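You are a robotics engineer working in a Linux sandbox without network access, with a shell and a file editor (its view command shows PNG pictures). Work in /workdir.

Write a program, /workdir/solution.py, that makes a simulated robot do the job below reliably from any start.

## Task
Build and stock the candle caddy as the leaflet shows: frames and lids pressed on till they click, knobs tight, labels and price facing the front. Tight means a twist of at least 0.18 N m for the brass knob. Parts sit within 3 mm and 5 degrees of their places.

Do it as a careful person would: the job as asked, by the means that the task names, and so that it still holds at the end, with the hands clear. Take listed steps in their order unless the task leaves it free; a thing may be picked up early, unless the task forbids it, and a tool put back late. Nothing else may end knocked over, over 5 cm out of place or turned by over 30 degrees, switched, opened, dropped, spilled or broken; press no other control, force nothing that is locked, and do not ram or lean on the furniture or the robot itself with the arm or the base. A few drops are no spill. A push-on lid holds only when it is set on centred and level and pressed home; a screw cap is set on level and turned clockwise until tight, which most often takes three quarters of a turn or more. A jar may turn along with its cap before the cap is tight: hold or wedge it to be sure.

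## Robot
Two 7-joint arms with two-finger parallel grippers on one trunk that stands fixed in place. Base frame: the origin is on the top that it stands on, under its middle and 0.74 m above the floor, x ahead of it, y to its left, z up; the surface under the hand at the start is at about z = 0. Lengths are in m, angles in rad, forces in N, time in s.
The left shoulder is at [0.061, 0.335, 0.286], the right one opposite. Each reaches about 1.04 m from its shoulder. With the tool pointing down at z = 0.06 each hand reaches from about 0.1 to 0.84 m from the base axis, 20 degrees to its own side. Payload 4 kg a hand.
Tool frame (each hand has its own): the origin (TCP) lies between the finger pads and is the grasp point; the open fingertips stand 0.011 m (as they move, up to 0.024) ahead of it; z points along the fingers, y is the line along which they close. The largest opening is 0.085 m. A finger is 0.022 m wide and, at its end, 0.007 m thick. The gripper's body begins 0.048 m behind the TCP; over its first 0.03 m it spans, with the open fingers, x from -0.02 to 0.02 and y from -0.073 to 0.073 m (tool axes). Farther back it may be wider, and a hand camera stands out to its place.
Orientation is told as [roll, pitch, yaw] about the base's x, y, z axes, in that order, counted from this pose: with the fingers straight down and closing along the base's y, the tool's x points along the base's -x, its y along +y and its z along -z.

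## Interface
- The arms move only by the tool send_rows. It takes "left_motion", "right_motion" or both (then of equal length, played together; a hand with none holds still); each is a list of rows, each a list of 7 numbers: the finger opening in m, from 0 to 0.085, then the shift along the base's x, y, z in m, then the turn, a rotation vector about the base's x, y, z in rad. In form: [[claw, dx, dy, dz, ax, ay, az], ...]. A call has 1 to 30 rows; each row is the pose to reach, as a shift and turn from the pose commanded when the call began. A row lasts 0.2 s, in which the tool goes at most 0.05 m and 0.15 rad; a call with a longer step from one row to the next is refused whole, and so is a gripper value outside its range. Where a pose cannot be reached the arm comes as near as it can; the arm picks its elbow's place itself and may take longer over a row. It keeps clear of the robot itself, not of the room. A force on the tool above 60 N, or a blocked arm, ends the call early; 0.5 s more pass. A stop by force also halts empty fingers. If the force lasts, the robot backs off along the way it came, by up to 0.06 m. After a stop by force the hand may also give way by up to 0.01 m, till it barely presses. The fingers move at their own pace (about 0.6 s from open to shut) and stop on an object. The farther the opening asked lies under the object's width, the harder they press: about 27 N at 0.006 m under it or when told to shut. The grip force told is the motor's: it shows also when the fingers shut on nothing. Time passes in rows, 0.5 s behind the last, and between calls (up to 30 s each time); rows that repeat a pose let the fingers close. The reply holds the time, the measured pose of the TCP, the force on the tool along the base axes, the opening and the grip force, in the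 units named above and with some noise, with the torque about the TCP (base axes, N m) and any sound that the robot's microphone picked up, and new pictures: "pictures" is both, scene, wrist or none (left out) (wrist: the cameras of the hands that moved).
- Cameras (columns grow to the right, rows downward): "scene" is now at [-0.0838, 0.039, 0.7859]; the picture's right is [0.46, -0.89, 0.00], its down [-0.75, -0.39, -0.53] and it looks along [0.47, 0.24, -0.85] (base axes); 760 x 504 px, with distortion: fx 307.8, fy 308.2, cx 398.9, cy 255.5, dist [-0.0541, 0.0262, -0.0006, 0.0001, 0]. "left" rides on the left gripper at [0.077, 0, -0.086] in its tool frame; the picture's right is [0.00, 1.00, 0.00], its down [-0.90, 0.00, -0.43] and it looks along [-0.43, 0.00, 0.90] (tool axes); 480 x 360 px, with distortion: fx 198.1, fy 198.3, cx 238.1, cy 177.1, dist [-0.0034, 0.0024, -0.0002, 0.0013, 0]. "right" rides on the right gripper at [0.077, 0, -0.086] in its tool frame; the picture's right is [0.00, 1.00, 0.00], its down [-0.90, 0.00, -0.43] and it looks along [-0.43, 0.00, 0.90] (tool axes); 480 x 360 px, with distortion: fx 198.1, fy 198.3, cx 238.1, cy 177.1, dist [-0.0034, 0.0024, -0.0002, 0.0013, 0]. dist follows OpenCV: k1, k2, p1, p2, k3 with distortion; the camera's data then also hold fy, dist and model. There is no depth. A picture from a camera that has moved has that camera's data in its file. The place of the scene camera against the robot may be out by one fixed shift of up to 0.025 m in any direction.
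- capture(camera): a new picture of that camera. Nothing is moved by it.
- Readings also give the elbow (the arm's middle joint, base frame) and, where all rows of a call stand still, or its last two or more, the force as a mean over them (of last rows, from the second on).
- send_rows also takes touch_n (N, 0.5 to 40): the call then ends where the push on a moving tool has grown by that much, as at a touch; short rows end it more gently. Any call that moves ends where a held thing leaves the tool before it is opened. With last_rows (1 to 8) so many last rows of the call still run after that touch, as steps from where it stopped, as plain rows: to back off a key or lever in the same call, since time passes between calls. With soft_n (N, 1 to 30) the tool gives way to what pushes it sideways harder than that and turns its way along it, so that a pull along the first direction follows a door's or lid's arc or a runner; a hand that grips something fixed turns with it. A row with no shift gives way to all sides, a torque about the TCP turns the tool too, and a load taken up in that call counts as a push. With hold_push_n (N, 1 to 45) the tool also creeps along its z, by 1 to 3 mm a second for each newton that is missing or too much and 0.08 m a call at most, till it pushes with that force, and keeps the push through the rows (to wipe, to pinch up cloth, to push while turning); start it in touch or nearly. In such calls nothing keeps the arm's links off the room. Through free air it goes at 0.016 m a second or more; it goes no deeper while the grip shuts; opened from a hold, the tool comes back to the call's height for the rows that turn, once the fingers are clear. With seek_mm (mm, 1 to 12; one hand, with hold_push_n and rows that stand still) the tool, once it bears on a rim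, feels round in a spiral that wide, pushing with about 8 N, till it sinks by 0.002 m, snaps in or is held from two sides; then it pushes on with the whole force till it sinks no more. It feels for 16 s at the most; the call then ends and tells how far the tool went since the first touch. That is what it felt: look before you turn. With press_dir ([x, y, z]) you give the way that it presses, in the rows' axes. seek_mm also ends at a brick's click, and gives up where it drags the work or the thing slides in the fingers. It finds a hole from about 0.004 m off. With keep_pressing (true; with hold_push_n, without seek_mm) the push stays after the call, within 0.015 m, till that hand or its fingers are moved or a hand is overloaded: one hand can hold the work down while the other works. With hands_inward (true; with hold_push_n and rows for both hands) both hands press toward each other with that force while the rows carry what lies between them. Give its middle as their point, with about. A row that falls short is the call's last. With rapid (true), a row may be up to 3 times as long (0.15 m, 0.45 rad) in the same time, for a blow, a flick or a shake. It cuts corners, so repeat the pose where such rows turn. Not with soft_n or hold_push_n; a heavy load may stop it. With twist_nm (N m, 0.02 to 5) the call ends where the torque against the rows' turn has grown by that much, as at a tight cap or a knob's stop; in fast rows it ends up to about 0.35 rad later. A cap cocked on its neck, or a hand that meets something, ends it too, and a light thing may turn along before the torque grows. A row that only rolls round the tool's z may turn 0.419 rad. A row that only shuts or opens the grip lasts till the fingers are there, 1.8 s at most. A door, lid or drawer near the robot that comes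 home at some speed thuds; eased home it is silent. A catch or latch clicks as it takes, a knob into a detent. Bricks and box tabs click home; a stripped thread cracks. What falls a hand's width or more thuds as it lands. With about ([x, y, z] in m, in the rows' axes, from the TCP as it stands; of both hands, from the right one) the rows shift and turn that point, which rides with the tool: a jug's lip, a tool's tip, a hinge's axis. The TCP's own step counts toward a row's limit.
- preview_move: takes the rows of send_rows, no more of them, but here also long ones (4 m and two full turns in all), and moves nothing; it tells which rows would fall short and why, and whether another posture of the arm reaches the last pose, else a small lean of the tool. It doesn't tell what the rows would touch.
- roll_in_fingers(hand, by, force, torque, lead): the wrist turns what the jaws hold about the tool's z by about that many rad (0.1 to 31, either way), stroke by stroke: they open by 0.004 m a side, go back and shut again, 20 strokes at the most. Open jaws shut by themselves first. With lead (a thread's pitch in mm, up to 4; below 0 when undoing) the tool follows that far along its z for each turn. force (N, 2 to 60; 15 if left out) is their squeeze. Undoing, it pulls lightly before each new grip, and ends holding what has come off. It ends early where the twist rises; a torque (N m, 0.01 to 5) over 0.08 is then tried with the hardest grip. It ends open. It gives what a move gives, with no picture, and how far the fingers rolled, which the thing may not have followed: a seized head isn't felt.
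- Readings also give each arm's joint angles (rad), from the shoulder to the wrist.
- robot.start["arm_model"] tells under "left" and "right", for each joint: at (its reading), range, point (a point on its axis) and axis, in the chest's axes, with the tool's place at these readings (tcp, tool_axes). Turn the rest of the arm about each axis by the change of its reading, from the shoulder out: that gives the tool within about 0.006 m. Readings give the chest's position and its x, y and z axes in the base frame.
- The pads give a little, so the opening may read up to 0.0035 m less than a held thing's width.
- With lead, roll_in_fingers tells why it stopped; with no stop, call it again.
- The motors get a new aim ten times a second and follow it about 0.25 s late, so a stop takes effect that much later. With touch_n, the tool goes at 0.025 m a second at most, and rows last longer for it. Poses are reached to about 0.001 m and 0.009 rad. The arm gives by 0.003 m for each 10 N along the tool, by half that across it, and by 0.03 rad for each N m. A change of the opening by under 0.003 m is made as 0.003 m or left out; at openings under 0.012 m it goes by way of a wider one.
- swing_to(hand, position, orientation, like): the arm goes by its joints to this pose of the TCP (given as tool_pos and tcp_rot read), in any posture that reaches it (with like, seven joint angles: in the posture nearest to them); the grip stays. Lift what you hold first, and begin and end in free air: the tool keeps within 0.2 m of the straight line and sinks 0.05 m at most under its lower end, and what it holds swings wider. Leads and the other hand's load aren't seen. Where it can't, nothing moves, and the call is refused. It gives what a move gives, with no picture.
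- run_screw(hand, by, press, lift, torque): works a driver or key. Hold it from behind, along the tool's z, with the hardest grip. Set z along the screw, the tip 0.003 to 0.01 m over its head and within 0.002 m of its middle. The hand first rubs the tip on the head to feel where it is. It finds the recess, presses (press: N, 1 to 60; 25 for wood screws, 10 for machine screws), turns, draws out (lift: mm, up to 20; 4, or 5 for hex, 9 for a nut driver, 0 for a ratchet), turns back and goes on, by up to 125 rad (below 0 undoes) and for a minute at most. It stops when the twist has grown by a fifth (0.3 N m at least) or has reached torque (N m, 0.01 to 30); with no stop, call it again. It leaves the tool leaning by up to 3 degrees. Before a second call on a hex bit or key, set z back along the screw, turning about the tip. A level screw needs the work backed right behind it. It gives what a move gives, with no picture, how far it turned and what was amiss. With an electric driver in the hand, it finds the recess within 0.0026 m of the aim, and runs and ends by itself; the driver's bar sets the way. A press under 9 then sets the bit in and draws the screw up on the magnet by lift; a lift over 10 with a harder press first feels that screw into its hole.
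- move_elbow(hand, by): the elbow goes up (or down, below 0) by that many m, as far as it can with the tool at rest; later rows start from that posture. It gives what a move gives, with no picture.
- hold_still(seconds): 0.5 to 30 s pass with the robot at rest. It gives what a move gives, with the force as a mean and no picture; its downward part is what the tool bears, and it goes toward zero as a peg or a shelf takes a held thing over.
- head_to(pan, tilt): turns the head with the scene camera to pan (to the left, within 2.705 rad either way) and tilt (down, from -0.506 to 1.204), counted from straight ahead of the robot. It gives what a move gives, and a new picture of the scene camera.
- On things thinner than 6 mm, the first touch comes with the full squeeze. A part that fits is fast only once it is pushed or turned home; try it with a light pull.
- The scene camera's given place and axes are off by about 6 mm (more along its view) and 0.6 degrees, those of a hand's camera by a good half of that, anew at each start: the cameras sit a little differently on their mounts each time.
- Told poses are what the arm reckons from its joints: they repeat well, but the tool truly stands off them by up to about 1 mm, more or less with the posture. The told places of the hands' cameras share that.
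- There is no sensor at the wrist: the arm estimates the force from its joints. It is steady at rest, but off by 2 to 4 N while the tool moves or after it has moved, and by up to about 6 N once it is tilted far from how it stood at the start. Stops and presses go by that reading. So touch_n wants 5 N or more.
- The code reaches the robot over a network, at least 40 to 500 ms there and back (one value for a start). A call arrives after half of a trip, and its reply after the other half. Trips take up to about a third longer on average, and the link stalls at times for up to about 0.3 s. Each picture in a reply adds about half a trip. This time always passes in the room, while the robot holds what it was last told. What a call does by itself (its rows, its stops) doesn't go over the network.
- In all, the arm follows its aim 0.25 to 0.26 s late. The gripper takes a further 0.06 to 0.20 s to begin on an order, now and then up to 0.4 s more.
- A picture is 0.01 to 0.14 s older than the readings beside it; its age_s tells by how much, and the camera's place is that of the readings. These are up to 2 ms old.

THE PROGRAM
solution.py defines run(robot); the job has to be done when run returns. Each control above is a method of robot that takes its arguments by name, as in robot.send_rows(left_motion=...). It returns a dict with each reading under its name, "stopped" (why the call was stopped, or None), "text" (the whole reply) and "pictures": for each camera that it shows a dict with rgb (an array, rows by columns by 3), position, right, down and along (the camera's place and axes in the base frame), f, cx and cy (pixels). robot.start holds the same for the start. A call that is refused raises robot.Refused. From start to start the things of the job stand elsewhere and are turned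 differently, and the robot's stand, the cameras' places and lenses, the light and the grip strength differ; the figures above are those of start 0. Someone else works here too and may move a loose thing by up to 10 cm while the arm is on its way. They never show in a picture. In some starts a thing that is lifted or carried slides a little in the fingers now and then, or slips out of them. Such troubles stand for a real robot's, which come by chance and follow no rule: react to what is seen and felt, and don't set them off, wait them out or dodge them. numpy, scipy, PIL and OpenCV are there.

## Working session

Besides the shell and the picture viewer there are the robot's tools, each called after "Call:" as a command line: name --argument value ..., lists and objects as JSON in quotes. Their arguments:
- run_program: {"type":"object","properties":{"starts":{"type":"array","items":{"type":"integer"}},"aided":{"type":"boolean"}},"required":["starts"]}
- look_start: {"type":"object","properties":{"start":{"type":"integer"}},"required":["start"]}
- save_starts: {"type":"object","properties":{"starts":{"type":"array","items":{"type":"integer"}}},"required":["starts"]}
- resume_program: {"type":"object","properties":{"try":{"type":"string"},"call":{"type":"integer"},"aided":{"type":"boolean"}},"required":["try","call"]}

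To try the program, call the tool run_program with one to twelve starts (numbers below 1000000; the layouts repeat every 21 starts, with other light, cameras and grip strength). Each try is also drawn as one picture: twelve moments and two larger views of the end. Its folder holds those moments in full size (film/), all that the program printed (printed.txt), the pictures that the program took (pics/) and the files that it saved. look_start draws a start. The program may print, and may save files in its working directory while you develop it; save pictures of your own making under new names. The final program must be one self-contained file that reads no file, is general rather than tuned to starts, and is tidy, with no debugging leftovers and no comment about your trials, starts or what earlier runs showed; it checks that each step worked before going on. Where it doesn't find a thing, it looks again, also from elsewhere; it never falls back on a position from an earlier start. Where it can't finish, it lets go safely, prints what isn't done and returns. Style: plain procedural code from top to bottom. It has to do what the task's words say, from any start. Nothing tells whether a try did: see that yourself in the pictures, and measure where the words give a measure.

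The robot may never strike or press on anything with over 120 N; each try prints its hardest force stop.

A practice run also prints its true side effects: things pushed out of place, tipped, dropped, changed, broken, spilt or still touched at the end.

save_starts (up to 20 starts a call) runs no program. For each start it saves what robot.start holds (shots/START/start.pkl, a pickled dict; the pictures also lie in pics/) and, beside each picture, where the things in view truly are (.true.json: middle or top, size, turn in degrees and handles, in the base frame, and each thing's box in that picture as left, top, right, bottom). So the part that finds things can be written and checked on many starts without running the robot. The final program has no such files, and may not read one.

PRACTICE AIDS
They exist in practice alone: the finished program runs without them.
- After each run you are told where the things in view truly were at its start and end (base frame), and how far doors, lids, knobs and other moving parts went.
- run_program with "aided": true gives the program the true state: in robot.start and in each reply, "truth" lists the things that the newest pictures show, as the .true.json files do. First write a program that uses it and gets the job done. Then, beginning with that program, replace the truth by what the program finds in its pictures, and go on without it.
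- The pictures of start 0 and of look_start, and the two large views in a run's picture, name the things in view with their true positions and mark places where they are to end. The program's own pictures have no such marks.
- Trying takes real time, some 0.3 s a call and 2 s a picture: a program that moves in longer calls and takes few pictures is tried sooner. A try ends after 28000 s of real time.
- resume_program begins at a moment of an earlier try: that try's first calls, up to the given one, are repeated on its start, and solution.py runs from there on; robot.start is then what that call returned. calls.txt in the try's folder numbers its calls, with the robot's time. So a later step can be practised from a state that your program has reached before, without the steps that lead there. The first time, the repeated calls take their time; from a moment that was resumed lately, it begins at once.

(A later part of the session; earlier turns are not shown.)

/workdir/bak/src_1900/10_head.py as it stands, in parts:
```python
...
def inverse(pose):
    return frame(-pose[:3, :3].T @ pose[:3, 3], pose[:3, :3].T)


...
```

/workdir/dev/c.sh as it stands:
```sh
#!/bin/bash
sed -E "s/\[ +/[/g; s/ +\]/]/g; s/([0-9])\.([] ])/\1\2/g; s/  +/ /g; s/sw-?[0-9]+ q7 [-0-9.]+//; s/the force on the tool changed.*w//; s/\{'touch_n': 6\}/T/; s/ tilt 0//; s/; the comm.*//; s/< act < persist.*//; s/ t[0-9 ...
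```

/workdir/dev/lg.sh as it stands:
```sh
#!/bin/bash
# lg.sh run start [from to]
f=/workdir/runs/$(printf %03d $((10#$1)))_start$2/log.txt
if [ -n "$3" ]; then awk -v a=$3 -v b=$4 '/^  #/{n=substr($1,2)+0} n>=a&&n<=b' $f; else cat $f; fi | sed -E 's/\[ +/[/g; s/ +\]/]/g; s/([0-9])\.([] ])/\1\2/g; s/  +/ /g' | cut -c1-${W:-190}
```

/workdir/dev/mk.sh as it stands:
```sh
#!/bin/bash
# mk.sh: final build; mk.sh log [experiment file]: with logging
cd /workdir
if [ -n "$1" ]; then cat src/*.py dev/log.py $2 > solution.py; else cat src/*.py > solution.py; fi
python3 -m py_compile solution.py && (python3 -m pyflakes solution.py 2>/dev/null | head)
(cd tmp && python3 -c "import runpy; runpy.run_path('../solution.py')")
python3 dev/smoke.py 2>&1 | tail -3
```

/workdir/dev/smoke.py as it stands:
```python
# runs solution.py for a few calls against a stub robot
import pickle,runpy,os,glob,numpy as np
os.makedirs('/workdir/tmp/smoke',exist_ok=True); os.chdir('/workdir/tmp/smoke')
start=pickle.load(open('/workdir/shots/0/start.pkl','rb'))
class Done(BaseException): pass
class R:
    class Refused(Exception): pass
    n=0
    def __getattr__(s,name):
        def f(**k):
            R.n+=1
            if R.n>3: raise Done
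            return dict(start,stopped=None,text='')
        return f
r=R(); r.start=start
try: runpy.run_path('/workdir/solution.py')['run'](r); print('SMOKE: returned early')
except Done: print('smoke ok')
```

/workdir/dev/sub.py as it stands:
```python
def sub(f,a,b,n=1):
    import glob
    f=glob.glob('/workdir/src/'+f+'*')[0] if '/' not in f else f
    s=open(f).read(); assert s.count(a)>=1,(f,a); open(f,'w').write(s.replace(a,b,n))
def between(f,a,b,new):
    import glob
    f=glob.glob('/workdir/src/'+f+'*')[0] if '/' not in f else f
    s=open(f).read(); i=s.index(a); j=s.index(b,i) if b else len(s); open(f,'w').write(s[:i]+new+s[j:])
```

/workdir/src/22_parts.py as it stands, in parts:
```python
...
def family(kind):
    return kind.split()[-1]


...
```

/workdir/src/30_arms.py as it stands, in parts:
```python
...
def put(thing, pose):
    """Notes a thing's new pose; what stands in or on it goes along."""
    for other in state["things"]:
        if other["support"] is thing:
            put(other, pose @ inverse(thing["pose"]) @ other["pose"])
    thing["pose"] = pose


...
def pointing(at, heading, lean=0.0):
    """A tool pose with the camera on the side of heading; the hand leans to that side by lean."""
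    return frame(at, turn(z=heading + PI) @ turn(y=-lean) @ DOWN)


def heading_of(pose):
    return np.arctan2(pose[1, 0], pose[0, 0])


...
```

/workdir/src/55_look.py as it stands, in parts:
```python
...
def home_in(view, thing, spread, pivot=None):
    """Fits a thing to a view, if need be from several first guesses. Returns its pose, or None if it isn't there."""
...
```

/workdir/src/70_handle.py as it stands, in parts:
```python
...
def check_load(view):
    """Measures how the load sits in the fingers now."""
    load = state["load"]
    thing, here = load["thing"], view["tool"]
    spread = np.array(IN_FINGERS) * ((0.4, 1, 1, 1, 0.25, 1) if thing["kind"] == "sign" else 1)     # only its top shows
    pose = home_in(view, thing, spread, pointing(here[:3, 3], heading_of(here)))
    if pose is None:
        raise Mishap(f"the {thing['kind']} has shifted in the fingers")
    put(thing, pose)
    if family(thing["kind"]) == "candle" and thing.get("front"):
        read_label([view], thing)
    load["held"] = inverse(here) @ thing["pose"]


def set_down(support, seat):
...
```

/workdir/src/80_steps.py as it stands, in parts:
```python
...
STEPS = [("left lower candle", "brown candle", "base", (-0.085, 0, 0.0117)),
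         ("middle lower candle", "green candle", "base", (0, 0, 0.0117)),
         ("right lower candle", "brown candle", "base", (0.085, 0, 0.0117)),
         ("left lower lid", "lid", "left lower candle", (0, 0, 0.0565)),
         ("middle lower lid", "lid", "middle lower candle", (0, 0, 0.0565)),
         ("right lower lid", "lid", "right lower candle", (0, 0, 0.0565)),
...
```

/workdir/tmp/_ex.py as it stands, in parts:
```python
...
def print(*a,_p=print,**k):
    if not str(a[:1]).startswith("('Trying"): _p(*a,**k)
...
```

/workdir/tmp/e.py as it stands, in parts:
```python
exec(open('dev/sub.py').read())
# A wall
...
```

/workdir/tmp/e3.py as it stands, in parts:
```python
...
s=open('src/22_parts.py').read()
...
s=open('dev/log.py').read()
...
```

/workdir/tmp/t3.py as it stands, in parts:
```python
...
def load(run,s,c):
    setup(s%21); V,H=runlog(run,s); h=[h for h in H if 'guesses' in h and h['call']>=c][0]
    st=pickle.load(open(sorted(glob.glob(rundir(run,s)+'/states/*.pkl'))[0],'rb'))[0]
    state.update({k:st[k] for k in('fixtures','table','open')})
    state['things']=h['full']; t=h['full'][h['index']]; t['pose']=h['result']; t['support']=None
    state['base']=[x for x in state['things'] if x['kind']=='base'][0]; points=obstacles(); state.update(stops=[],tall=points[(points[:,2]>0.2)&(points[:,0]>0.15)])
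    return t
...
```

```bash
cd /workdir; dev/lg.sh 39 85 640 760 | grep -E '>>>|MISHAP|stud|fit@|STOP|HEARD|==|exam|TRUE' | dev/c.sh | cut -c1-135 | tail -22; echo ...; dev/lg.sh 39 85 750 757 | dev/c.sh;  echo ...;  dev/lg.sh 39 85 858 930 | grep -E '>>>|MISHAP|stud|fit@|STOP|HEARD|==|roll' | dev/c.sh | cut -c1-135 | head -20
```

```text
 fit@657 knob q0.86 n30 x5 moved [-0.7 0.7 0] [0 0 0] at [466.6 437.2 0] ERR -0.4 -0.8 0.0 yaw 0.0 tilt 1
>>> DROP knob carry 0.38 [466.2 436.7 217.5] [0 0 -112.5]
 #660 l 1 p[465.6 436.6 244.9] F[1 -2 -1] gap31.7  J-0.2,0.0 HEARD thud
!!! MISHAP ('the knob has slipped out',) call 662 travel < set_down < bring < install 
 fit@667 knob q1.00 n23 x1 moved [-0.1 -5.3 -0] [-0 -0 0] at [461.7 439.3 0] ERR -1.3 -1.7 0.0 yaw 0.0
 - examine knob 5 [461.7 439.3 0] [0 0 -112.5]
 examined@677 (0, 0) q1.00 n129 | (2, 0) q0.47 n61 | (1, 0) q0.46 n61 -> [462.6 440.1 0] [0 0 -112.5] 30s
 TRUE middle err [-0.4 -0.9 0] yaw 109.0
 stud@686 q0.82 n37 moved [0 -0.4 -0] ERR -0.8 -0.6 -0.0 yaw 0.4
 fit@689 knob q0.92 n46 x19 moved [0.1 -0.1 0] [-0 0 -0] at [462.5 440 0] ERR -0.5 -1.0 0.0 yaw 0.0
 fit@694 knob q0.94 n31 x1 moved [-0.4 0.4 0] [0 0 -0] at [462.9 440.5 0] ERR -0.1 -0.5 0.0 yaw 0.0
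 fit@698 knob HELD q0.74 n23 x5 moved [1.5 -0.1 1.5] [-1 46 0] at [354.2 360.2 289.8] ERR 0.2 1.2 0.8 yaw 0.0
 #700 l 14 T p[353.6 359.3 287] F[1 1 2] gap25.3  J-0.7,-0.6 STOP 
 #720 l roll_in_fingers {'by': 16, 'force': 20, 'lead': np.float64(1.0), 'torque': 0.25} p[354 358.9 279.7] F[-0 -1 -2] gap38.7  J-0.2,
 #726 l roll_in_fingers {'by': 2, 'force': 20, 'lead': np.float64(1.0), 'torque': 0.32} p[354.1 359 280.5] F[-2 -0 1] gap38.1  J-0.2,-0
== install knob call 728 real 1491 cpu 106
 stud@738 q0.68 n21 moved [-0.3 -0.3 -0] ERR -0.9 -0.7 -0.0 yaw -0.5
 fit@744 knob q0.94 n48 x5 moved [-6 1.9 0] [0 -0 -0] at [542 537.9 0] ERR -0.0 -1.1 0.0 yaw 0.0
 fit@748 knob q0.92 n33 x5 moved [0.1 0.2 0] [0 0 -0] at [542.2 538 0] ERR 0.2 -1.0 0.0 yaw 0.0
 fit@753 knob HELD q0.97 n29 x1 moved [1.5 -0 -1.3] [0 19 -0] at [271.5 80.4 291.9] ERR 0.5 -0.6 0.9 yaw 0.0
 #757 l 14 T p[268.8 81.8 289.5] F[0 -0 1] gap25.9  J0.3,-0.6 STOP 
 fit@760 knob HELD q1.00 n28 x1 moved [0.3 -0 -0.4] [1 -15 -0] at [270 80.2 291.3] ERR 1.0 -0.8 2.3 yaw 0.0 tilt 1
...
 #750 l 7 p[544.8 500.3 318.2] F[-1 0 -1] gap25.9  J-0.4,-0.1
 #751 l 17 p[270 81.3 318] F[-0 -2 1] gap25.9  J0.3,-0.6
 fit@753 knob HELD q0.97 n29 x1 moved [1.5 -0 -1.3] [0 19 -0] at [271.5 80.4 291.9] ERR 0.5 -0.6 0.9 yaw 0.0
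 #754 l 3 T p[269.5 81.7 292.4] F[1 -0 -0] gap25.9  J0.3,-0.6
 #755 l 1 p[268.9 80.4 291.9] F[1 0 -1] gap25.9  J0.3,-0.6
 #756 l 1 p[269.8 80.8 293] F[1 0 -0] gap25.9  J0.3,-0.6
 #757 l 14 T p[268.8 81.8 289.5] F[0 -0 1] gap25.9  J0.3,-0.6 STOP 
...
 #861 l 14 T p[270.7 81.4 289.6] F[-1 -2 -1] gap25.9  J0.4,-0.5 STOP  HEARD snap
 fit@864 knob HELD q1.00 n36 x1 moved [0 -0.4 0] [3 -1 -0] at [270.5 82 291.3] ERR 1.5 -1.0 3.3 yaw 0.0 tilt 4
 #866 l 14 T p[269.5 79.3 282.6] F[-1 -0 -0] gap25.9  J0.4,-0.5 STOP  HEARD pop
 #867 l roll_in_fingers {'by': 3, 'force': 20, 'lead': np.float64(1.0), 'torque': 0.25} p[268.7 79.5 282.2] F[-1 -0 0] gap38.7  J0.1,-0
 TEXT ['fingers rolled: 3.002', 'strokes: 2']
 #874 l roll_in_fingers {'by': 16, 'force': 20, 'lead': np.float64(1.0), 'torque': 0.25} p[267.3 79.8 279.7] F[-0 0 -0] gap38.1  J-0.2,
 TEXT ['fingers rolled: 16.005', 'strokes: 6']
 #880 l roll_in_fingers {'by': 16, 'force': 20, 'lead': np.float64(1.0), 'torque': 0.25} p[267.4 79.6 276.7] F[-1 -1 0] gap39.0  J-0.2,
 TEXT ['fingers rolled: 16.005', 'strokes: 6']
 #886 l roll_in_fingers {'by': 16, 'force': 20, 'lead': np.float64(1.0), 'torque': 0.25} p[266.3 79.4 276.7] F[0 0 0] gap25.3  J-0.2,-1
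 TEXT ['fingers rolled: 3.194', 'strokes: 2']
 #892 l roll_in_fingers {'by': 16, 'force': 20, 'lead': np.float64(1.0), 'torque': 0.25} p[268.8 79 276.6] F[1 -1 1] gap38.1  J0.1,-0.9
 TEXT ['fingers rolled: 0.035', 'strokes: 2']
 #897 l roll_in_fingers {'by': 2, 'force': 20, 'lead': np.float64(1.0), 'torque': 0.32} p[268.8 79.1 276.7] F[-1 -1 -0] gap38.7  J0.1,-
 TEXT ['fingers rolled: 0.192', 'strokes: 2']
== install sign call 899 real 1919 cpu 108
 fit@905 sign q0.76 n100 x19 moved [-1.1 4.5 -0] [0 -0 58] at [495.5 701 6] ERR -0.5 -1.0 -0.0 yaw -0.2
 fit@910 stand q1.00 n109 x1 moved [-0.9 4.2 0] [0 0 58] at [495.9 701 0] 
 fit@914 stand q0.98 n120 x1 moved [-0.2 -0 0] [-0 0 -1] at [495.8 700.8 0] 
 fit@920 stand HELD q0.99 n108 x1 moved [1.2 -0.6 -0.3] [-3 6 -0] at [447.9 -37.1 50.9] 
```

```bash
cd /workdir; cat > tmp/probes.py <<'E'
import glob,re,sys,collections
R=collections.defaultdict(list)
for f in sorted(sum((glob.glob(f'runs/{r}_start*/log.txt') for r in sys.argv[1:]),[])):
    kind=None;n=None
    for l in open(f):
        if l.startswith('== install'): kind=l.split(' call')[0].split()[-1]
        if l.startswith(' - set_down'): n=n or 0
        if n is not None and re.match(r"  #\d+ t\d+ . 1[3-9] \{'touch_n",l): n+=1
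        if l.startswith(' - let_go') and n is not None: R[kind].append((n,f.split('/')[1])); n=None
for k,v in R.items(): print(k,sorted(collections.Counter(n for n,_ in v).items()),[f for n,f in v if n>4])
E
python3 tmp/probes.py 034 035 036 039
```

```text
knob [(1, 54), (2, 2), (3, 1), (4, 1), (6, 1), (20, 1)] ['035_start45', '039_start85']
candle [(0, 2), (1, 158), (2, 1)] []
lid [(1, 152), (3, 2)] []
frame [(1, 62)] []
tier [(0, 31)] []
bar [(1, 28), (2, 1), (13, 1)] ['035_start46']
sign [(1, 31), (2, 1), (4, 3), (8, 1)] ['035_start46']
```

```bash
cd /workdir; cat > tmp/e1.py <<'E'
exec(open('dev/sub.py').read())
sub('70','''    pose = home_in(view, thing, spread, pointing(here[:3, 3], heading_of(here)))
''','''    put(thing, here @ load.get("first measured", load["held"]))        # so that the errors of many looks don't add up
    pose = home_in(view, thing, spread, pointing(here[:3, 3], heading_of(here)))
''')
sub('70','''    load["held"] = inverse(here) @ thing["pose"]
''','''    load["held"] = inverse(here) @ thing["pose"]
    load.setdefault("first measured", load["held"])
''')
E
python3 tmp/e1.py; cat dev/score.py; ls runs/039_start85; tail -3 runs/039_start85/printed.txt | cut -c1-300
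```

```text
import pickle,sys,glob,numpy as np
def score(T):
    by=lambda n:[t for t in T if n in t['name']]
    b=by('base')[0]; yaw=np.radians(b['yaw']); F=by('frame')
    ex=np.array([np.cos(yaw),np.sin(yaw)])
    if len(F)==2:
        d=np.array(F[0]['centre'][:2])-F[1]['centre'][:2]; d/=np.linalg.norm(d); ex=d*np.sign(d@ex)
    ey=np.array([-ex[1],ex[0]]); o=np.array(b['centre'][:2])+0.007*ey
    if len(F)==2: o=(o+np.array(F[0]['centre'][:2])+F[1]['centre'][:2])/3
    y0=np.degrees(np.arctan2(ex[1],ex[0]))
    G={'brown':[(-85,0,43),(85,0,43),(50,0,162)],'green':[(0,0,43),(-50,0,162)],'tier':[(0,0,142)],'bar':[(0,0,242)],'sign':[(0,-57.6,25)],'knob':[(-145,0,262),(145,0,262)],'frame':[(-145,0,137),(145,0,137)]}
    out=[]
    for n,gs in G.items():
        for t in by(n):
            c=np.array(t['centre']); l=1000*np.array([(c[:2]-o)@ex,(c[:2]-o)@ey,c[2]])
            e=min((l-g for g in gs),key=np.linalg.norm); dy=(t['yaw']-y0+180)%360-180
            if n in('tier','bar','frame'): dy=(dy+90)%180-90
            if n=='knob': dy=0
            out.append((n,e,dy,t.get('tilt',0)))
    return out
if __name__=='__main__':
  for d in sorted(glob.glob(f'runs/{sys.argv[1]}_*')):
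    V,_=pickle.load(open(d+'/views.pkl','rb')); T=max((v['truth'] for v in V[-3:][::-1]),key=len)
    try: S=score(T)
    except Exception as e: print(d,'?',e); continue
    print(d[5:],len(S),' '.join(f"{n[:2]}({e[0]:.1f},{e[1]:.1f},{e[2]:.0f}|{dy:.0f},{t})" for n,e,dy,t in S if np.linalg.norm(e)>1.4 or abs(dy)>1.6 or t))
calls.txt
film
film.png
log.txt
pics
printed.txt
solution.py
states
views.pkl
FAILED []
```

```bash
cd /workdir; python3 dev/score.py 039 2>&1 | cut -c1-190; cat > tmp/_d.py <<'E'
SEED=2; LIFT=0.7
WANT={s[0]:{'candle':0.55,'lid':0.2,'frame':0.15,'tier':0.5,'bar':0.2,'knob':0.5,'sign':0.3}[family(s[1])] for s in STEPS}
E
cat dev/drop.py tmp/_d.py > tmp/_ex.py; dev/mk.sh log tmp/_ex.py
cat > dev/d.sh <<'E'
#!/bin/bash
# d.sh RUN: drops and mishaps of each start
for d in /workdir/runs/$1_start*; do echo "== ${d##*start}: $(grep '>>> DROP' $d/log.txt | awk '{k=$3; if($4=="candle"){k="candle";m=$5}else m=$4; printf "%s:%s ", k, substr(m,1,1)}') $(grep -c 'slipped out' $d/log.txt) slips, $(grep -c ' - stand_up' $d/log.txt) stand_up, $(tail -1 $d/log.txt | cut -c1-50)"; grep -E 'MISHAP|FAILED|CRASH' $d/log.txt | grep -v 'slipped out' | sed -E "s/.*MISHAP \(.//; s/.,\) call ([0-9]+).*/ @\1/" | awk '{c=$NF; $NF=""; if(!($0 in n)){o[++k]=$0; f[$0]=c}; n[$0]++} END{for(i=1;i<=k;i++) printf "    %s x%d %s\n", substr(o[i],1,90), n[o[i]], f[o[i]]}'; done
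E
chmod +x dev/d.sh
```

```text
039_start69 12 br(1.1,-1.0,0|0,0) br(2.0,-0.8,0|-1,0) ti(1.0,-1.4,0|0,0) si(0.3,-0.8,0|-180,0)
039_start76 12 br(-1.3,0.7,0|-0,0) gr(2.2,0.6,0|-0,0)
039_start77 12 gr(-1.0,-2.0,0|0,0)
039_start78 12 br(-0.9,-1.3,0|-0,0) gr(-1.5,0.1,0|2,0) gr(0.2,-1.5,0|-1,0)
039_start79 12 br(-0.7,-1.4,0|1,0) br(1.4,0.9,0|2,0) br(-2.1,-0.6,0|0,0) gr(1.4,0.8,0|0,0)
039_start80 12 br(-1.4,-1.2,0|-1,0) ti(-0.6,-1.3,0|0,0) ba(-0.6,-1.3,0|0,0)
039_start81 12 br(-0.0,-1.3,0|2,0) gr(-1.6,0.9,0|-0,0)
039_start82 12 gr(1.1,1.7,0|-0,0) gr(1.2,0.9,0|1,0) kn(109.6,27.0,-237|0,90)
039_start84 12 br(0.9,1.3,0|0,0) br(1.5,-1.4,0|1,0)
039_start85 12 br(-1.2,0.2,0|-2,0) br(0.8,0.3,1|-2,0) gr(-2.4,-0.3,0|0,0) gr(1.5,0.2,1|-1,0) kn(1.5,-0.7,1|0,0)
039_start86 12 br(-0.0,-1.8,0|1,0) br(-0.1,1.5,0|1,0) gr(355.8,70.8,-20|-41,90)
039_start87 12 br(2.0,-1.2,0|0,0) br(261.6,112.9,-19|6,90) gr(1.0,-1.5,0|-1,0) ti(1.0,-1.3,0|0,0)
smoke ok
```

Call:
run_program --starts '[88,89,90,91,92,93,94,95,96,97,98,99]' --aided true

```text
start 88: the program ran to its end; ended at 2443 s after 1025 calls; force stops 0; side effects: none; picture: runs/040_start88/film.png
truly, at the start (base frame, m): caddy base middle [0.357, 0.212, 0.018], turned 113.0 degrees; upper tier middle [0.525, 0.303, 0.014], turned 92.0 degrees; wooden handle bar middle [0.199, 0.242, 0.008], turned 86.0 degrees; small brown candle middle [0.404, 0.475, 0.031], turned 31.0 degrees; small green candle middle [0.379, 0.578, 0.031], turned -70.0 degrees; small brown candle middle [0.385, 0.681, 0.031], turned 93.0 degrees; small green candle middle [0.227, 0.533, 0.031], turned 74.0 degrees; small brown candle middle [0.262, 0.636, 0.031], turned 150.0 degrees; chalk price sign middle [0.478, 0.681, 0.023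], turned 74.0 degrees; end frame middle [0.241, -0.113, 0.131], turned 87.0 degrees; brass knob middle [0.531, 0.51, 0.012], turned 87.0 degrees; end frame middle [0.246, -0.023, 0.131], turned 87.0 degrees; brass knob middle [0.48, 0.522, 0.012], turned 82.0 degrees; small candle lid middle [0.526, 0.064, 0.009], turned 91.0 degrees; small candle lid middle [0.48, -0.008, 0.009], turned 105.0 degrees; small candle lid middle [0.481, -0.197, 0.009], turned 104.0 degrees
truly, at the end (base frame, m): caddy base middle [0.357, 0.212, 0.018], turned 112.0 degrees; upper tier middle [0.351, 0.208, 0.142], turned 113.0 degrees; wooden handle bar middle [0.35, 0.209, 0.242], turned 112.0 degrees; small brown candle middle [0.381, 0.13, 0.043], turned 112.0 degrees; small green candle middle [0.35, 0.209, 0.043], turned 112.0 degrees; small brown candle middle [0.331, 0.254, 0.162], turned 113.0 degrees; small green candle middle [0.369, 0.162, 0.162], turned 113.0 degrees; small brown candle middle [0.32, 0.287, 0.043], turned 113.0 degrees; chalk price sign middle [0.404, 0.232, 0.025], turned 112.0 degrees; end frame middle [0.295, 0.343, 0.137], turned 113.0 degrees; brass knob middle [0.406, 0.075, 0.262], turned 33.0 degrees; end frame middle [0.406, 0.075, 0.137], turned 112.0 degrees; brass knob middle [0.295, 0.343, 0.262], turned 154.0 degrees; small candle lid middle [0.35, 0.209, 0.077], turned 91.0 degrees; small candle lid middle [0.32, 0.287, 0.077], turned 127.0 degrees; small candle lid middle [0.331, 0.254, 0.196], turned 149.0 degrees
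FAILED []

start 89: the program ran to its end; ended at 1415 s after 787 calls; force stops 0; side effects: none; picture: runs/040_start89/film.png
truly, at the start (base frame, m): caddy base middle [0.389, 0.217, 0.018], turned 100.0 degrees; upper tier middle [0.543, 0.264, 0.014], turned 89.0 degrees; wooden handle bar middle [0.212, 0.377, 0.008], turned 81.0 degrees; small brown candle middle [0.446, 0.468, 0.031], turned 122.0 degrees; small green candle middle [0.424, 0.551, 0.031], turned 35.0 degrees; small brown candle middle [0.458, 0.66, 0.031], turned 179.0 degrees; small green candle middle [0.323, 0.476, 0.031], turned 147.0 degrees; small brown candle middle [0.303, 0.567, 0.031], turned -72.0 degrees; chalk price sign middle [0.563, 0.663, 0.023], turned 64.0 degrees; end frame middle [0.25, -0.143, 0.131], turned 78.0 degrees; brass knob middle [0.574, 0.48, 0.012], turned 71.0 degrees; end frame middle [0.268, -0.055, 0.131], turned 78.0 degrees; brass knob middle [0.58, 0.563, 0.012], turned 98.0 degrees; small candle lid middle [0.532, 0.029, 0.009], turned 85.0 degrees; small candle lid middle [0.572, -0.061, 0.009], turned -93.0 degrees; small candle lid middle [0.445, -0.191, 0.009], turned 85.0 degrees
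truly, at the end (base frame, m): caddy base middle [0.389, 0.217, 0.018], turned 100.0 degrees; upper tier middle [0.383, 0.215, 0.142], turned 101.0 degrees; wooden handle bar middle [0.201, 0.286, 0.008], turned 81.0 degrees; small brown candle middle [0.397, 0.132, 0.043], turned 101.0 degrees; small green candle middle [0.393, 0.165, 0.162], turned 100.0 degrees; small brown candle middle [0.373, 0.265, 0.162], turned 101.0 degrees; small green candle middle [0.383, 0.215, 0.043], turned 100.0 degrees; small brown candle middle [0.368, 0.3, 0.043], turned 99.0 degrees; chalk price sign middle [0.44, 0.226, 0.025], turned 100.0 degrees; end frame middle [0.357, 0.358, 0.137], turned 101.0 degrees; brass knob middle [0.574, 0.48, 0.012], turned 71.0 degrees; end frame middle [0.408, 0.073, 0.137], turned 100.0 degrees; brass knob middle [0.58, 0.563, 0.012], turned 98.0 degrees; small candle lid middle [0.383, 0.215, 0.077], turned 96.0 degrees; small candle lid middle [0.393, 0.165, 0.196], turned -83.0 degrees; small candle lid middle [0.373, 0.265, 0.196], turned 118.0 degrees
FAILED ['handle bar']

start 90: the program ran to its end; ended at 2076 s after 939 calls; force stops 0; side effects: none; picture: runs/040_start90/film.png
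truly, at the start (base frame, m): caddy base middle [0.252, 0.19, 0.018], turned 92.0 degrees; upper tier middle [0.41, 0.184, 0.014], turned 84.0 degrees; wooden handle bar middle [0.147, 0.177, 0.008], turned -88.0 degrees; small brown candle middle [0.281, 0.428, 0.031], turned 132.0 degrees; small green candle middle [0.198, 0.389, 0.031], turned -104.0 degrees; small brown candle middle [0.271, 0.645, 0.031], turned 124.0 degrees; small green candle middle [0.204, 0.461, 0.031], turned 78.0 degrees; small brown candle middle [0.094, 0.511, 0.031], turned 111.0 degrees; chalk price sign middle [0.357, 0.632, 0.023], turned 68.0 degrees; end frame middle [0.119, -0.178, 0.131], turned 97.0 degrees; brass knob middle [0.416, 0.433, 0.012], turned 79.0 degrees; end frame middle [0.108, -0.088, 0.131], turned 97.0 degrees; brass knob middle [0.296, 0.536, 0.012], turned 81.0 degrees; small candle lid middle [0.393, -0.048, 0.009], turned 86.0 degrees; small candle lid middle [0.379, -0.121, 0.009], turned 97.0 degrees; small candle lid middle [0.419, -0.204, 0.009], turned -46.0 degrees
truly, at the end (base frame, m): caddy base middle [0.252, 0.189, 0.018], turned 92.0 degrees; upper tier middle [0.245, 0.189, 0.142], turned 91.0 degrees; wooden handle bar middle [0.244, 0.19, 0.242], turned -88.0 degrees; small brown candle middle [0.242, 0.273, 0.043], turned 92.0 degrees; small green candle middle [0.245, 0.189, 0.043], turned 92.0 degrees; small brown candle middle [0.248, 0.104, 0.043], turned 92.0 degrees; small green candle middle [0.247, 0.139, 0.162], turned 92.0 degrees; small brown candle middle [0.243, 0.239, 0.162], turned 91.0 degrees; chalk price sign middle [0.303, 0.19, 0.025], turned 92.0 degrees; end frame middle [0.241, 0.334, 0.137], turned -89.0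 degrees; brass knob middle [0.249, 0.044, 0.262], turned -18.0 degrees; end frame middle [0.249, 0.044, 0.137], turned 91.0 degrees; brass knob middle [0.241, 0.334, 0.262], turned -163.0 degrees; small candle lid middle [0.245, 0.189, 0.077], turned 83.0 degrees; small candle lid middle [0.242, 0.273, 0.077], turned 100.0 degrees; small candle lid middle [0.243, 0.239, 0.196], turned -23.0 degrees
FAILED []

start 91: the program ran to its end; ended at 1725 s after 735 calls; force stops 0; side effects: none; picture: runs/040_start91/film.png
truly, at the start (base frame, m): caddy base middle [0.37, 0.24, 0.018], turned 94.0 degrees; upper tier middle [0.555, 0.257, 0.014], turned 99.0 degrees; wooden handle bar middle [0.232, 0.228, 0.008], turned 104.0 degrees; small brown candle middle [0.445, 0.456, 0.031], turned -89.0 degrees; small green candle middle [0.458, 0.556, 0.031], turned 45.0 degrees; small brown candle middle [0.318, 0.701, 0.031], turned -44.0 degrees; small green candle middle [0.271, 0.505, 0.031], turned 101.0 degrees; small brown candle middle [0.354, 0.574, 0.031], turned 173.0 degrees; chalk price sign middle [0.557, 0.619, 0.023], turned 59.0 degrees; end frame middle [0.303, -0.16, 0.131], turned 117.0 degrees; brass knob middle [0.596, 0.455, 0.012], turned 111.0 degrees; end frame middle [0.262, -0.08, 0.131], turned 117.0 degrees; brass knob middle [0.544, 0.462, 0.012], turned 69.0 degrees; small candle lid middle [0.491, 0.05, 0.009], turned 94.0 degrees; small candle lid middle [0.568, -0.063, 0.009], turned 49.0 degrees; small candle lid middle [0.543, -0.188, 0.009], turned 95.0 degrees
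truly, at the end (base frame, m): caddy base middle [0.371, 0.24, 0.018], turned 94.0 degrees; upper tier middle [0.365, 0.239, 0.142], turned 94.0 degrees; wooden handle bar middle [0.364, 0.239, 0.242], turned 94.0 degrees; small brown candle middle [0.369, 0.154, 0.043], turned 94.0 degrees; small green candle middle [0.496, 0.596, 0.024], turned 165.0 degrees; small brown candle middle [0.361, 0.289, 0.162], turned 95.0 degrees; small green candle middle [0.368, 0.189, 0.162], turned 93.0 degrees; small brown candle middle [0.358, 0.324, 0.043], turned 94.0 degrees; chalk price sign middle [0.422, 0.243, 0.025], turned -86.0 degrees; end frame middle [0.354, 0.384, 0.137], turned -87.0 degrees; brass knob middle [0.354, 0.384, 0.262], turned 79.0 degrees; end frame middle [0.373, 0.094, 0.137], turned 94.0 degrees; brass knob middle [0.373, 0.095, 0.262], turned 68.0 degrees; small candle lid middle [0.358, 0.324, 0.077], turned 121.0 degrees; small candle lid middle [0.368, 0.189, 0.196], turned 52.0 degrees; small candle lid middle [0.543, -0.188, 0.009], turned 95.0 degrees
FAILED ['middle lower candle']

start 92: the program ran to its end; ended at 3113 s after 1554 calls; force stops 0; side effects: cd candle broken; picture: runs/040_start92/film.png
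truly, at the start (base frame, m): caddy base middle [0.356, 0.227, 0.018], turned 90.0 degrees; upper tier middle [0.551, 0.293, 0.014], turned 88.0 degrees; wooden handle bar middle [0.181, 0.273, 0.008], turned 90.0 degrees; small brown candle middle [0.443, 0.49, 0.031], turned 150.0 degrees; small green candle middle [0.434, 0.573, 0.031], turned 48.0 degrees; small brown candle middle [0.453, 0.664, 0.031], turned 78.0 degrees; small green candle middle [0.232, 0.536, 0.031], turned 94.0 degrees; small brown candle middle [0.333, 0.518, 0.031], turned 169.0 degrees; chalk price sign middle [0.526, 0.695, 0.023], turned 101.0 degrees; end frame middle [0.195, -0.064, 0.131], turned 82.0 degrees; brass knob middle [0.53, 0.482, 0.012], turned 91.0 degrees; end frame middle [0.208, 0.025, 0.131], turned 82.0 degrees; brass knob middle [0.526, 0.561, 0.012], turned -129.0 degrees; small candle lid middle [0.462, 0.13, 0.009], turned 101.0 degrees; small candle lid middle [0.501, 0.056, 0.009], turned 81.0 degrees; small candle lid middle [0.566, -0.065, 0.009], turned 110.0 degrees
truly, at the end (base frame, m): caddy base middle [0.355, 0.227, 0.018], turned 91.0 degrees; upper tier middle [0.348, 0.226, 0.142], turned 91.0 degrees; wooden handle bar middle [0.348, 0.225, 0.242], turned 91.0 degrees; small brown candle middle [0.35, 0.14, 0.043], turned 91.0 degrees; small green candle middle [0.348, 0.226, 0.043], turned 91.0 degrees; small brown candle middle [-3.547, 8.481, -60.74], turned -6.0 degrees; small green candle middle [0.348, 0.177, 0.162], turned 91.0 degrees; small brown candle middle [0.348, 0.311, 0.043], turned 91.0 degrees; chalk price sign middle [0.405, 0.227, 0.025], turned 90.0 degrees; end frame middle [0.347, 0.371, 0.137], turned 91.0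 degrees; brass knob middle [0.35, 0.081, 0.262], turned 5.0 degrees; end frame middle [0.35, 0.081, 0.137], turned 90.0 degrees; brass knob middle [0.347, 0.371, 0.262], turned -11.0 degrees; small candle lid middle [0.35, 0.14, 0.077], turned 101.0 degrees; small candle lid middle [0.348, 0.311, 0.077], turned 104.0 degrees; small candle lid middle [0.566, -0.065, 0.009], turned 110.0 degrees
FAILED ['right upper candle']

start 93: the program ran to its end; ended at 1977 s after 853 calls; force stops 0; side effects: none; picture: runs/040_start93/film.png
truly, at the start (base frame, m): caddy base middle [0.356, 0.222, 0.018], turned -100.0 degrees; upper tier middle [0.51, 0.236, 0.014], turned 90.0 degrees; wooden handle bar middle [0.171, 0.199, 0.008], turned 86.0 degrees; small brown candle middle [0.375, 0.44, 0.031], turned 125.0 degrees; small green candle middle [0.392, 0.529, 0.031], turned 52.0 degrees; small brown candle middle [0.405, 0.649, 0.031], turned 67.0 degrees; small green candle middle [0.253, 0.444, 0.031], turned 77.0 degrees; small brown candle middle [0.244, 0.541, 0.031], turned 115.0 degrees; chalk price sign middle [0.501, 0.583, 0.023], turned 120.0 degrees; end frame middle [0.246, -0.194, 0.131], turned 114.0 degrees; brass knob middle [0.535, 0.429, 0.012], turned 96.0 degrees; end frame middle [0.209, -0.111, 0.131], turned 114.0 degrees; brass knob middle [0.486, 0.439, 0.012], turned 67.0 degrees; small candle lid middle [0.51, -0.007, 0.009], turned 98.0 degrees; small candle lid middle [0.525, -0.11, 0.009], turned 102.0 degrees; small candle lid middle [0.427, -0.224, 0.009], turned 83.0 degrees
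truly, at the end (base frame, m): caddy base middle [0.356, 0.222, 0.018], turned -100.0 degrees; upper tier middle [0.363, 0.22, 0.142], turned 80.0 degrees; wooden handle bar middle [0.364, 0.221, 0.242], turned 80.0 degrees; small brown candle middle [0.377, 0.304, 0.043], turned -100.0 degrees; small green candle middle [0.363, 0.221, 0.043], turned -99.0 degrees; small brown candle middle [0.354, 0.171, 0.162], turned -98.0 degrees; small green candle middle [0.372, 0.269, 0.162], turned -99.0 degrees; small brown candle middle [0.348, 0.136, 0.043], turned -99.0 degrees; chalk price sign middle [0.306, 0.231, 0.025], turned -100.0 degrees; end frame middle [0.338, 0.078, 0.137], turned 80.0 degrees; brass knob middle [0.338, 0.078, 0.262], turned 159.0 degrees; end frame middle [0.388, 0.363, 0.137], turned -100.0 degrees; brass knob middle [0.388, 0.364, 0.262], turned 62.0 degrees; small candle lid middle [0.363, 0.221, 0.077], turned 111.0 degrees; small candle lid middle [0.372, 0.269, 0.196], turned 137.0 degrees; small candle lid middle [0.354, 0.171, 0.196], turned 96.0 degrees
FAILED []

start 94: the program ran to its end; ended at 3037 s after 1367 calls; force stops 0; side effects: none; picture: runs/040_start94/film.png
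truly, at the start (base frame, m): caddy base middle [0.297, 0.232, 0.018], turned 80.0 degrees; upper tier middle [0.449, 0.277, 0.014], turned 92.0 degrees; wooden handle bar middle [0.161, 0.358, 0.008], turned -88.0 degrees; small brown candle middle [0.342, 0.488, 0.031], turned 136.0 degrees; small green candle middle [0.315, 0.57, 0.031], turned 59.0 degrees; small brown candle middle [0.356, 0.686, 0.031], turned 116.0 degrees; small green candle middle [0.262, 0.451, 0.031], turned 62.0 degrees; small brown candle middle [0.232, 0.581, 0.031], turned 143.0 degrees; chalk price sign middle [0.477, 0.678, 0.023], turned 59.0 degrees; end frame middle [0.248, -0.095, 0.131], turned 119.0 degrees; brass knob middle [0.463, 0.481, 0.012], turned -115.0 degrees; end frame middle [0.204, -0.016, 0.131], turned 119.0 degrees; brass knob middle [0.493, 0.576, 0.012], turned 119.0 degrees; small candle lid middle [0.457, 0.056, 0.009], turned 77.0 degrees; small candle lid middle [0.427, -0.045, 0.009], turned 98.0 degrees; small candle lid middle [0.445, -0.192, 0.009], turned 86.0 degrees
truly, at the end (base frame, m): caddy base middle [0.295, 0.235, 0.018], turned 79.0 degrees; upper tier middle [0.29, 0.238, 0.142], turned 79.0 degrees; wooden handle bar middle [0.287, 0.238, 0.243], turned -100.0 degrees; small brown candle middle [0.272, 0.153, 0.043], turned 80.0 degrees; small green candle middle [0.281, 0.191, 0.163], turned 78.0 degrees; small brown candle middle [0.299, 0.289, 0.162], turned 76.0 degrees; small green candle middle [0.288, 0.236, 0.043], turned 80.0 degrees; small brown candle middle [0.304, 0.32, 0.043], turned 80.0 degrees; chalk price sign middle [0.344, 0.225, 0.025], turned -100.0 degrees; end frame middle [0.315, 0.379, 0.137], turned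 -101.0 degrees; brass knob middle [0.261, 0.095, 0.263], turned -150.0 degrees; end frame middle [0.261, 0.094, 0.138], turned 79.0 degrees; brass knob middle [0.315, 0.379, 0.262], turned -135.0 degrees; small candle lid middle [0.288, 0.236, 0.077], turned 95.0 degrees; small candle lid middle [0.304, 0.32, 0.077], turned 156.0 degrees; small candle lid middle [0.299, 0.289, 0.196], turned 115.0 degrees
FAILED ['right knob']

start 95: the program ran to its end; ended at 3883 s after 2100 calls; force stops 0; side effects: cd frame on the floor; picture: runs/040_start95/film.png
truly, at the start (base frame, m): caddy base middle [0.344, 0.206, 0.018], turned -79.0 degrees; upper tier middle [0.516, 0.232, 0.014], turned 95.0 degrees; wooden handle bar middle [0.205, 0.206, 0.008], turned 82.0 degrees; small brown candle middle [0.386, 0.424, 0.031], turned 137.0 degrees; small green candle middle [0.367, 0.584, 0.031], turned 41.0 degrees; small brown candle middle [0.394, 0.673, 0.031], turned 76.0 degrees; small green candle middle [0.279, 0.463, 0.031], turned 88.0 degrees; small brown candle middle [0.25, 0.554, 0.031], turned 165.0 degrees; chalk price sign middle [0.531, 0.683, 0.023], turned 85.0 degrees; end frame middle [0.262, -0.114, 0.131], turned 75.0 degrees; brass knob middle [0.482, 0.482, 0.012], turned 69.0 degrees; end frame middle [0.286, -0.027, 0.131], turned 75.0 degrees; brass knob middle [0.451, 0.571, 0.012], turned 119.0 degrees; small candle lid middle [0.539, 0.024, 0.009], turned 95.0 degrees; small candle lid middle [0.476, -0.051, 0.009], turned 85.0 degrees; small candle lid middle [0.441, -0.194, 0.009], turned 78.0 degrees
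truly, at the end (base frame, m): caddy base middle [0.344, 0.205, 0.018], turned -79.0 degrees; upper tier middle [0.516, 0.232, 0.014], turned 95.0 degrees; wooden handle bar middle [0.205, 0.206, 0.008], turned 82.0 degrees; small brown candle middle [0.335, 0.29, 0.043], turned -79.0 degrees; small green candle middle [0.351, 0.206, 0.043], turned -78.0 degrees; small brown candle middle [0.394, 0.673, 0.031], turned 76.0 degrees; small green candle middle [0.279, 0.463, 0.031], turned 88.0 degrees; small brown candle middle [0.368, 0.124, 0.043], turned -79.0 degrees; chalk price sign middle [0.294, 0.196, 0.025], turned -78.0 degrees; end frame middle [0.262, -0.114, 0.131], turned 75.0 degrees; brass knob middle [0.482, 0.482, 0.012], turned 69.0 degrees; end frame middle [1.065, 0.254, -0.734], turned 17.0 degrees; brass knob middle [0.451, 0.571, 0.012], turned 119.0 degrees; small candle lid middle [0.335, 0.29, 0.077], turned 122.0 degrees; small candle lid middle [0.368, 0.124, 0.077], turned 96.0 degrees; small candle lid middle [0.441, -0.194, 0.009], turned 78.0 degrees
FAILED ['left frame', 'right frame']

start 96: the program ran to its end; ended at 1560 s after 711 calls; force stops 0; side effects: none; picture: runs/040_start96/film.png
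truly, at the start (base frame, m): caddy base middle [0.403, 0.223, 0.018], turned 96.0 degrees; upper tier middle [0.549, 0.275, 0.014], turned 89.0 degrees; wooden handle bar middle [0.233, 0.236, 0.008], turned 84.0 degrees; small brown candle middle [0.434, 0.487, 0.031], turned 136.0 degrees; small green candle middle [0.458, 0.58, 0.031], turned 177.0 degrees; small brown candle middle [0.406, 0.675, 0.031], turned 117.0 degrees; small green candle middle [0.333, 0.514, 0.031], turned 81.0 degrees; small brown candle middle [0.319, 0.656, 0.031], turned 171.0 degrees; chalk price sign middle [0.569, 0.688, 0.023], turned 111.0 degrees; end frame middle [0.329, -0.088, 0.131], turned 119.0 degrees; brass knob middle [0.502, 0.465, 0.012], turned 98.0 degrees; end frame middle [0.285, -0.01, 0.131], turned 119.0 degrees; brass knob middle [0.527, 0.574, 0.012], turned 71.0 degrees; small candle lid middle [0.528, 0.035, 0.009], turned 95.0 degrees; small candle lid middle [0.563, -0.062, 0.009], turned -175.0 degrees; small candle lid middle [0.454, -0.189, 0.009], turned -150.0 degrees
truly, at the end (base frame, m): caddy base middle [0.403, 0.223, 0.018], turned 96.0 degrees; upper tier middle [0.396, 0.221, 0.142], turned 96.0 degrees; wooden handle bar middle [0.395, 0.223, 0.242], turned 96.0 degrees; small brown candle middle [0.405, 0.138, 0.043], turned 97.0 degrees; small green candle middle [0.4, 0.171, 0.162], turned 98.0 degrees; small brown candle middle [0.391, 0.27, 0.162], turned 96.0 degrees; small green candle middle [0.397, 0.222, 0.043], turned 97.0 degrees; small brown candle middle [0.386, 0.307, 0.043], turned 97.0 degrees; chalk price sign middle [0.453, 0.229, 0.025], turned 96.0 degrees; end frame middle [0.379, 0.366, 0.137], turned 96.0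 degrees; brass knob middle [0.412, 0.078, 0.262], turned 18.0 degrees; end frame middle [0.412, 0.078, 0.137], turned 96.0 degrees; brass knob middle [0.379, 0.366, 0.262], turned -167.0 degrees; small candle lid middle [0.397, 0.222, 0.077], turned 102.0 degrees; small candle lid middle [0.4, 0.171, 0.196], turned -166.0 degrees; small candle lid middle [0.391, 0.27, 0.196], turned -121.0 degrees
FAILED []

start 97: the program ran to its end; ended at 2524 s after 966 calls; force stops 0; side effects: none; picture: runs/040_start97/film.png
truly, at the start (base frame, m): caddy base middle [0.288, 0.211, 0.018], turned -81.0 degrees; upper tier middle [0.463, 0.222, 0.014], turned 83.0 degrees; wooden handle bar middle [0.157, 0.223, 0.008], turned 83.0 degrees; small brown candle middle [0.324, 0.483, 0.031], turned 157.0 degrees; small green candle middle [0.336, 0.577, 0.031], turned 42.0 degrees; small brown candle middle [0.336, 0.659, 0.031], turned 117.0 degrees; small green candle middle [0.192, 0.519, 0.031], turned 56.0 degrees; chalk price sign middle [0.458, 0.686, 0.023], turned 95.0 degrees; end frame middle [0.194, -0.128, 0.131], turned 86.0 degrees; brass knob middle [0.467, 0.488, 0.012], turned 86.0 degrees; end frame middle [0.2, -0.038, 0.131], turned 86.0 degrees; brass knob middle [0.427, 0.581, 0.012], turned 7.0 degrees; small candle lid middle [0.438, 0.017, 0.009], turned 88.0 degrees; small candle lid middle [0.443, -0.063, 0.009], turned 102.0 degrees; small candle lid middle [0.375, -0.188, 0.009], turned 148.0 degrees; small candle lid middle [0.342, -0.04, 0.009], turned 93.0 degrees
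truly, at the end (base frame, m): caddy base middle [0.289, 0.211, 0.018], turned -82.0 degrees; upper tier middle [0.296, 0.212, 0.142], turned 99.0 degrees; wooden handle bar middle [0.296, 0.212, 0.242], turned 99.0 degrees; small brown candle middle [0.284, 0.295, 0.043], turned -81.0 degrees; small green candle middle [0.296, 0.213, 0.043], turned -81.0 degrees; small brown candle middle [0.304, 0.162, 0.162], turned -83.0 degrees; small green candle middle [0.289, 0.26, 0.162], turned -81.0 degrees; small brown candle middle [0.308, 0.128, 0.043], turned -81.0 degrees; chalk price sign middle [0.32, -0.016, 0.017], turned 164.0 degrees; end frame middle [0.318, 0.068, 0.137], turned 98.0 degrees; brass knob middle [0.275, 0.355, 0.262], turned -178.0 degrees; end frame middle [0.275, 0.355, 0.137], turned 99.0 degrees; brass knob middle [0.318, 0.068, 0.262], turned -23.0 degrees; small candle lid middle [0.284, 0.295, 0.077], turned -175.0 degrees; small candle lid middle [0.308, 0.128, 0.077], turned 110.0 degrees; small candle lid middle [0.304, 0.161, 0.196], turned 178.0 degrees
FAILED ['price sign']

start 98: the program ran to its end; ended at 1872 s after 736 calls; force stops 0; side effects: none; picture: runs/040_start98/film.png
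truly, at the start (base frame, m): caddy base middle [0.322, 0.238, 0.018], turned 92.0 degrees; upper tier middle [0.494, 0.296, 0.014], turned 82.0 degrees; wooden handle bar middle [0.203, 0.291, 0.008], turned 99.0 degrees; small brown candle middle [0.396, 0.493, 0.031], turned 101.0 degrees; small green candle middle [0.386, 0.578, 0.031], turned 44.0 degrees; small brown candle middle [0.394, 0.7, 0.031], turned 121.0 degrees; small green candle middle [0.255, 0.516, 0.031], turned -36.0 degrees; chalk price sign middle [0.545, 0.684, 0.023], turned 90.0 degrees; end frame middle [0.176, -0.079, 0.131], turned 113.0 degrees; brass knob middle [0.498, 0.5, 0.012], turned 123.0 degrees; end frame middle [0.141, 0.004, 0.131], turned 113.0 degrees; brass knob middle [0.524, 0.562, 0.012], turned 91.0 degrees; small candle lid middle [0.519, 0.085, 0.009], turned 59.0 degrees; small candle lid middle [0.519, -0.044, 0.009], turned 91.0 degrees; small candle lid middle [0.501, -0.124, 0.009], turned 125.0 degrees; small candle lid middle [0.318, -0.077, 0.009], turned 12.0 degrees
truly, at the end (base frame, m): caddy base middle [0.322, 0.238, 0.018], turned 92.0 degrees; upper tier middle [0.315, 0.239, 0.142], turned 91.0 degrees; wooden handle bar middle [0.313, 0.238, 0.242], turned 91.0 degrees; small brown candle middle [0.317, 0.152, 0.043], turned 91.0 degrees; small green candle middle [0.316, 0.188, 0.162], turned 91.0 degrees; small brown candle middle [0.313, 0.289, 0.162], turned 91.0 degrees; small green candle middle [0.314, 0.238, 0.043], turned 92.0 degrees; small brown candle middle [0.313, 0.322, 0.043], turned 91.0 degrees; chalk price sign middle [0.373, 0.24, 0.025], turned 91.0 degrees; end frame middle [0.311, 0.383, 0.137], turned -88.0 degrees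; brass knob middle [0.318, 0.093, 0.262], turned 107.0 degrees; end frame middle [0.318, 0.093, 0.137], turned 91.0 degrees; brass knob middle [0.311, 0.383, 0.262], turned 75.0 degrees; small candle lid middle [0.315, 0.238, 0.077], turned 59.0 degrees; small candle lid middle [0.316, 0.188, 0.196], turned 114.0 degrees; small candle lid middle [0.313, 0.289, 0.196], turned 148.0 degrees
FAILED []

start 99: the program ran to its end; ended at 1668 s after 763 calls; force stops 0; side effects: none; picture: runs/040_start99/film.png
truly, at the start (base frame, m): caddy base middle [0.393, 0.266, 0.018], turned 95.0 degrees; upper tier middle [0.559, 0.29, 0.014], turned 95.0 degrees; wooden handle bar middle [0.229, 0.248, 0.008], turned 90.0 degrees; small brown candle middle [0.429, 0.477, 0.031], turned 128.0 degrees; small green candle middle [0.437, 0.58, 0.031], turned 58.0 degrees; small brown candle middle [0.45, 0.661, 0.031], turned -164.0 degrees; small green candle middle [0.201, 0.483, 0.031], turned 90.0 degrees; small brown candle middle [0.281, 0.627, 0.031], turned 166.0 degrees; chalk price sign middle [0.558, 0.618, 0.023], turned 66.0 degrees; end frame middle [0.292, -0.143, 0.131], turned 100.0 degrees; brass knob middle [0.496, 0.509, 0.012], turned 102.0 degrees; end frame middle [0.277, -0.054, 0.131], turned 100.0 degrees; brass knob middle [0.582, 0.514, 0.012], turned -14.0 degrees; small candle lid middle [0.572, 0.019, 0.009], turned 87.0 degrees; small candle lid middle [0.542, -0.053, 0.009], turned 72.0 degrees; small candle lid middle [0.463, -0.216, 0.009], turned 61.0 degrees
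truly, at the end (base frame, m): caddy base middle [0.393, 0.266, 0.018], turned 95.0 degrees; upper tier middle [0.388, 0.265, 0.142], turned 95.0 degrees; wooden handle bar middle [0.388, 0.266, 0.242], turned 95.0 degrees; small brown candle middle [0.395, 0.181, 0.043], turned 95.0 degrees; small green candle middle [0.386, 0.265, 0.043], turned 95.0 degrees; small brown candle middle [0.383, 0.315, 0.162], turned 95.0 degrees; small green candle middle [0.391, 0.215, 0.162], turned 95.0 degrees; small brown candle middle [0.38, 0.35, 0.043], turned 95.0 degrees; chalk price sign middle [0.444, 0.271, 0.025], turned 95.0 degrees; end frame middle [0.374, 0.41, 0.137], turned 95.0 degrees; brass knob middle [0.399, 0.122, 0.262], turned 20.0 degrees; end frame middle [0.399, 0.121, 0.137], turned 95.0 degrees; brass knob middle [0.374, 0.41, 0.262], turned 108.0 degrees; small candle lid middle [0.386, 0.265, 0.077], turned 114.0 degrees; small candle lid middle [0.391, 0.215, 0.196], turned 97.0 degrees; small candle lid middle [0.383, 0.315, 0.196], turned 111.0 degrees
FAILED []
```

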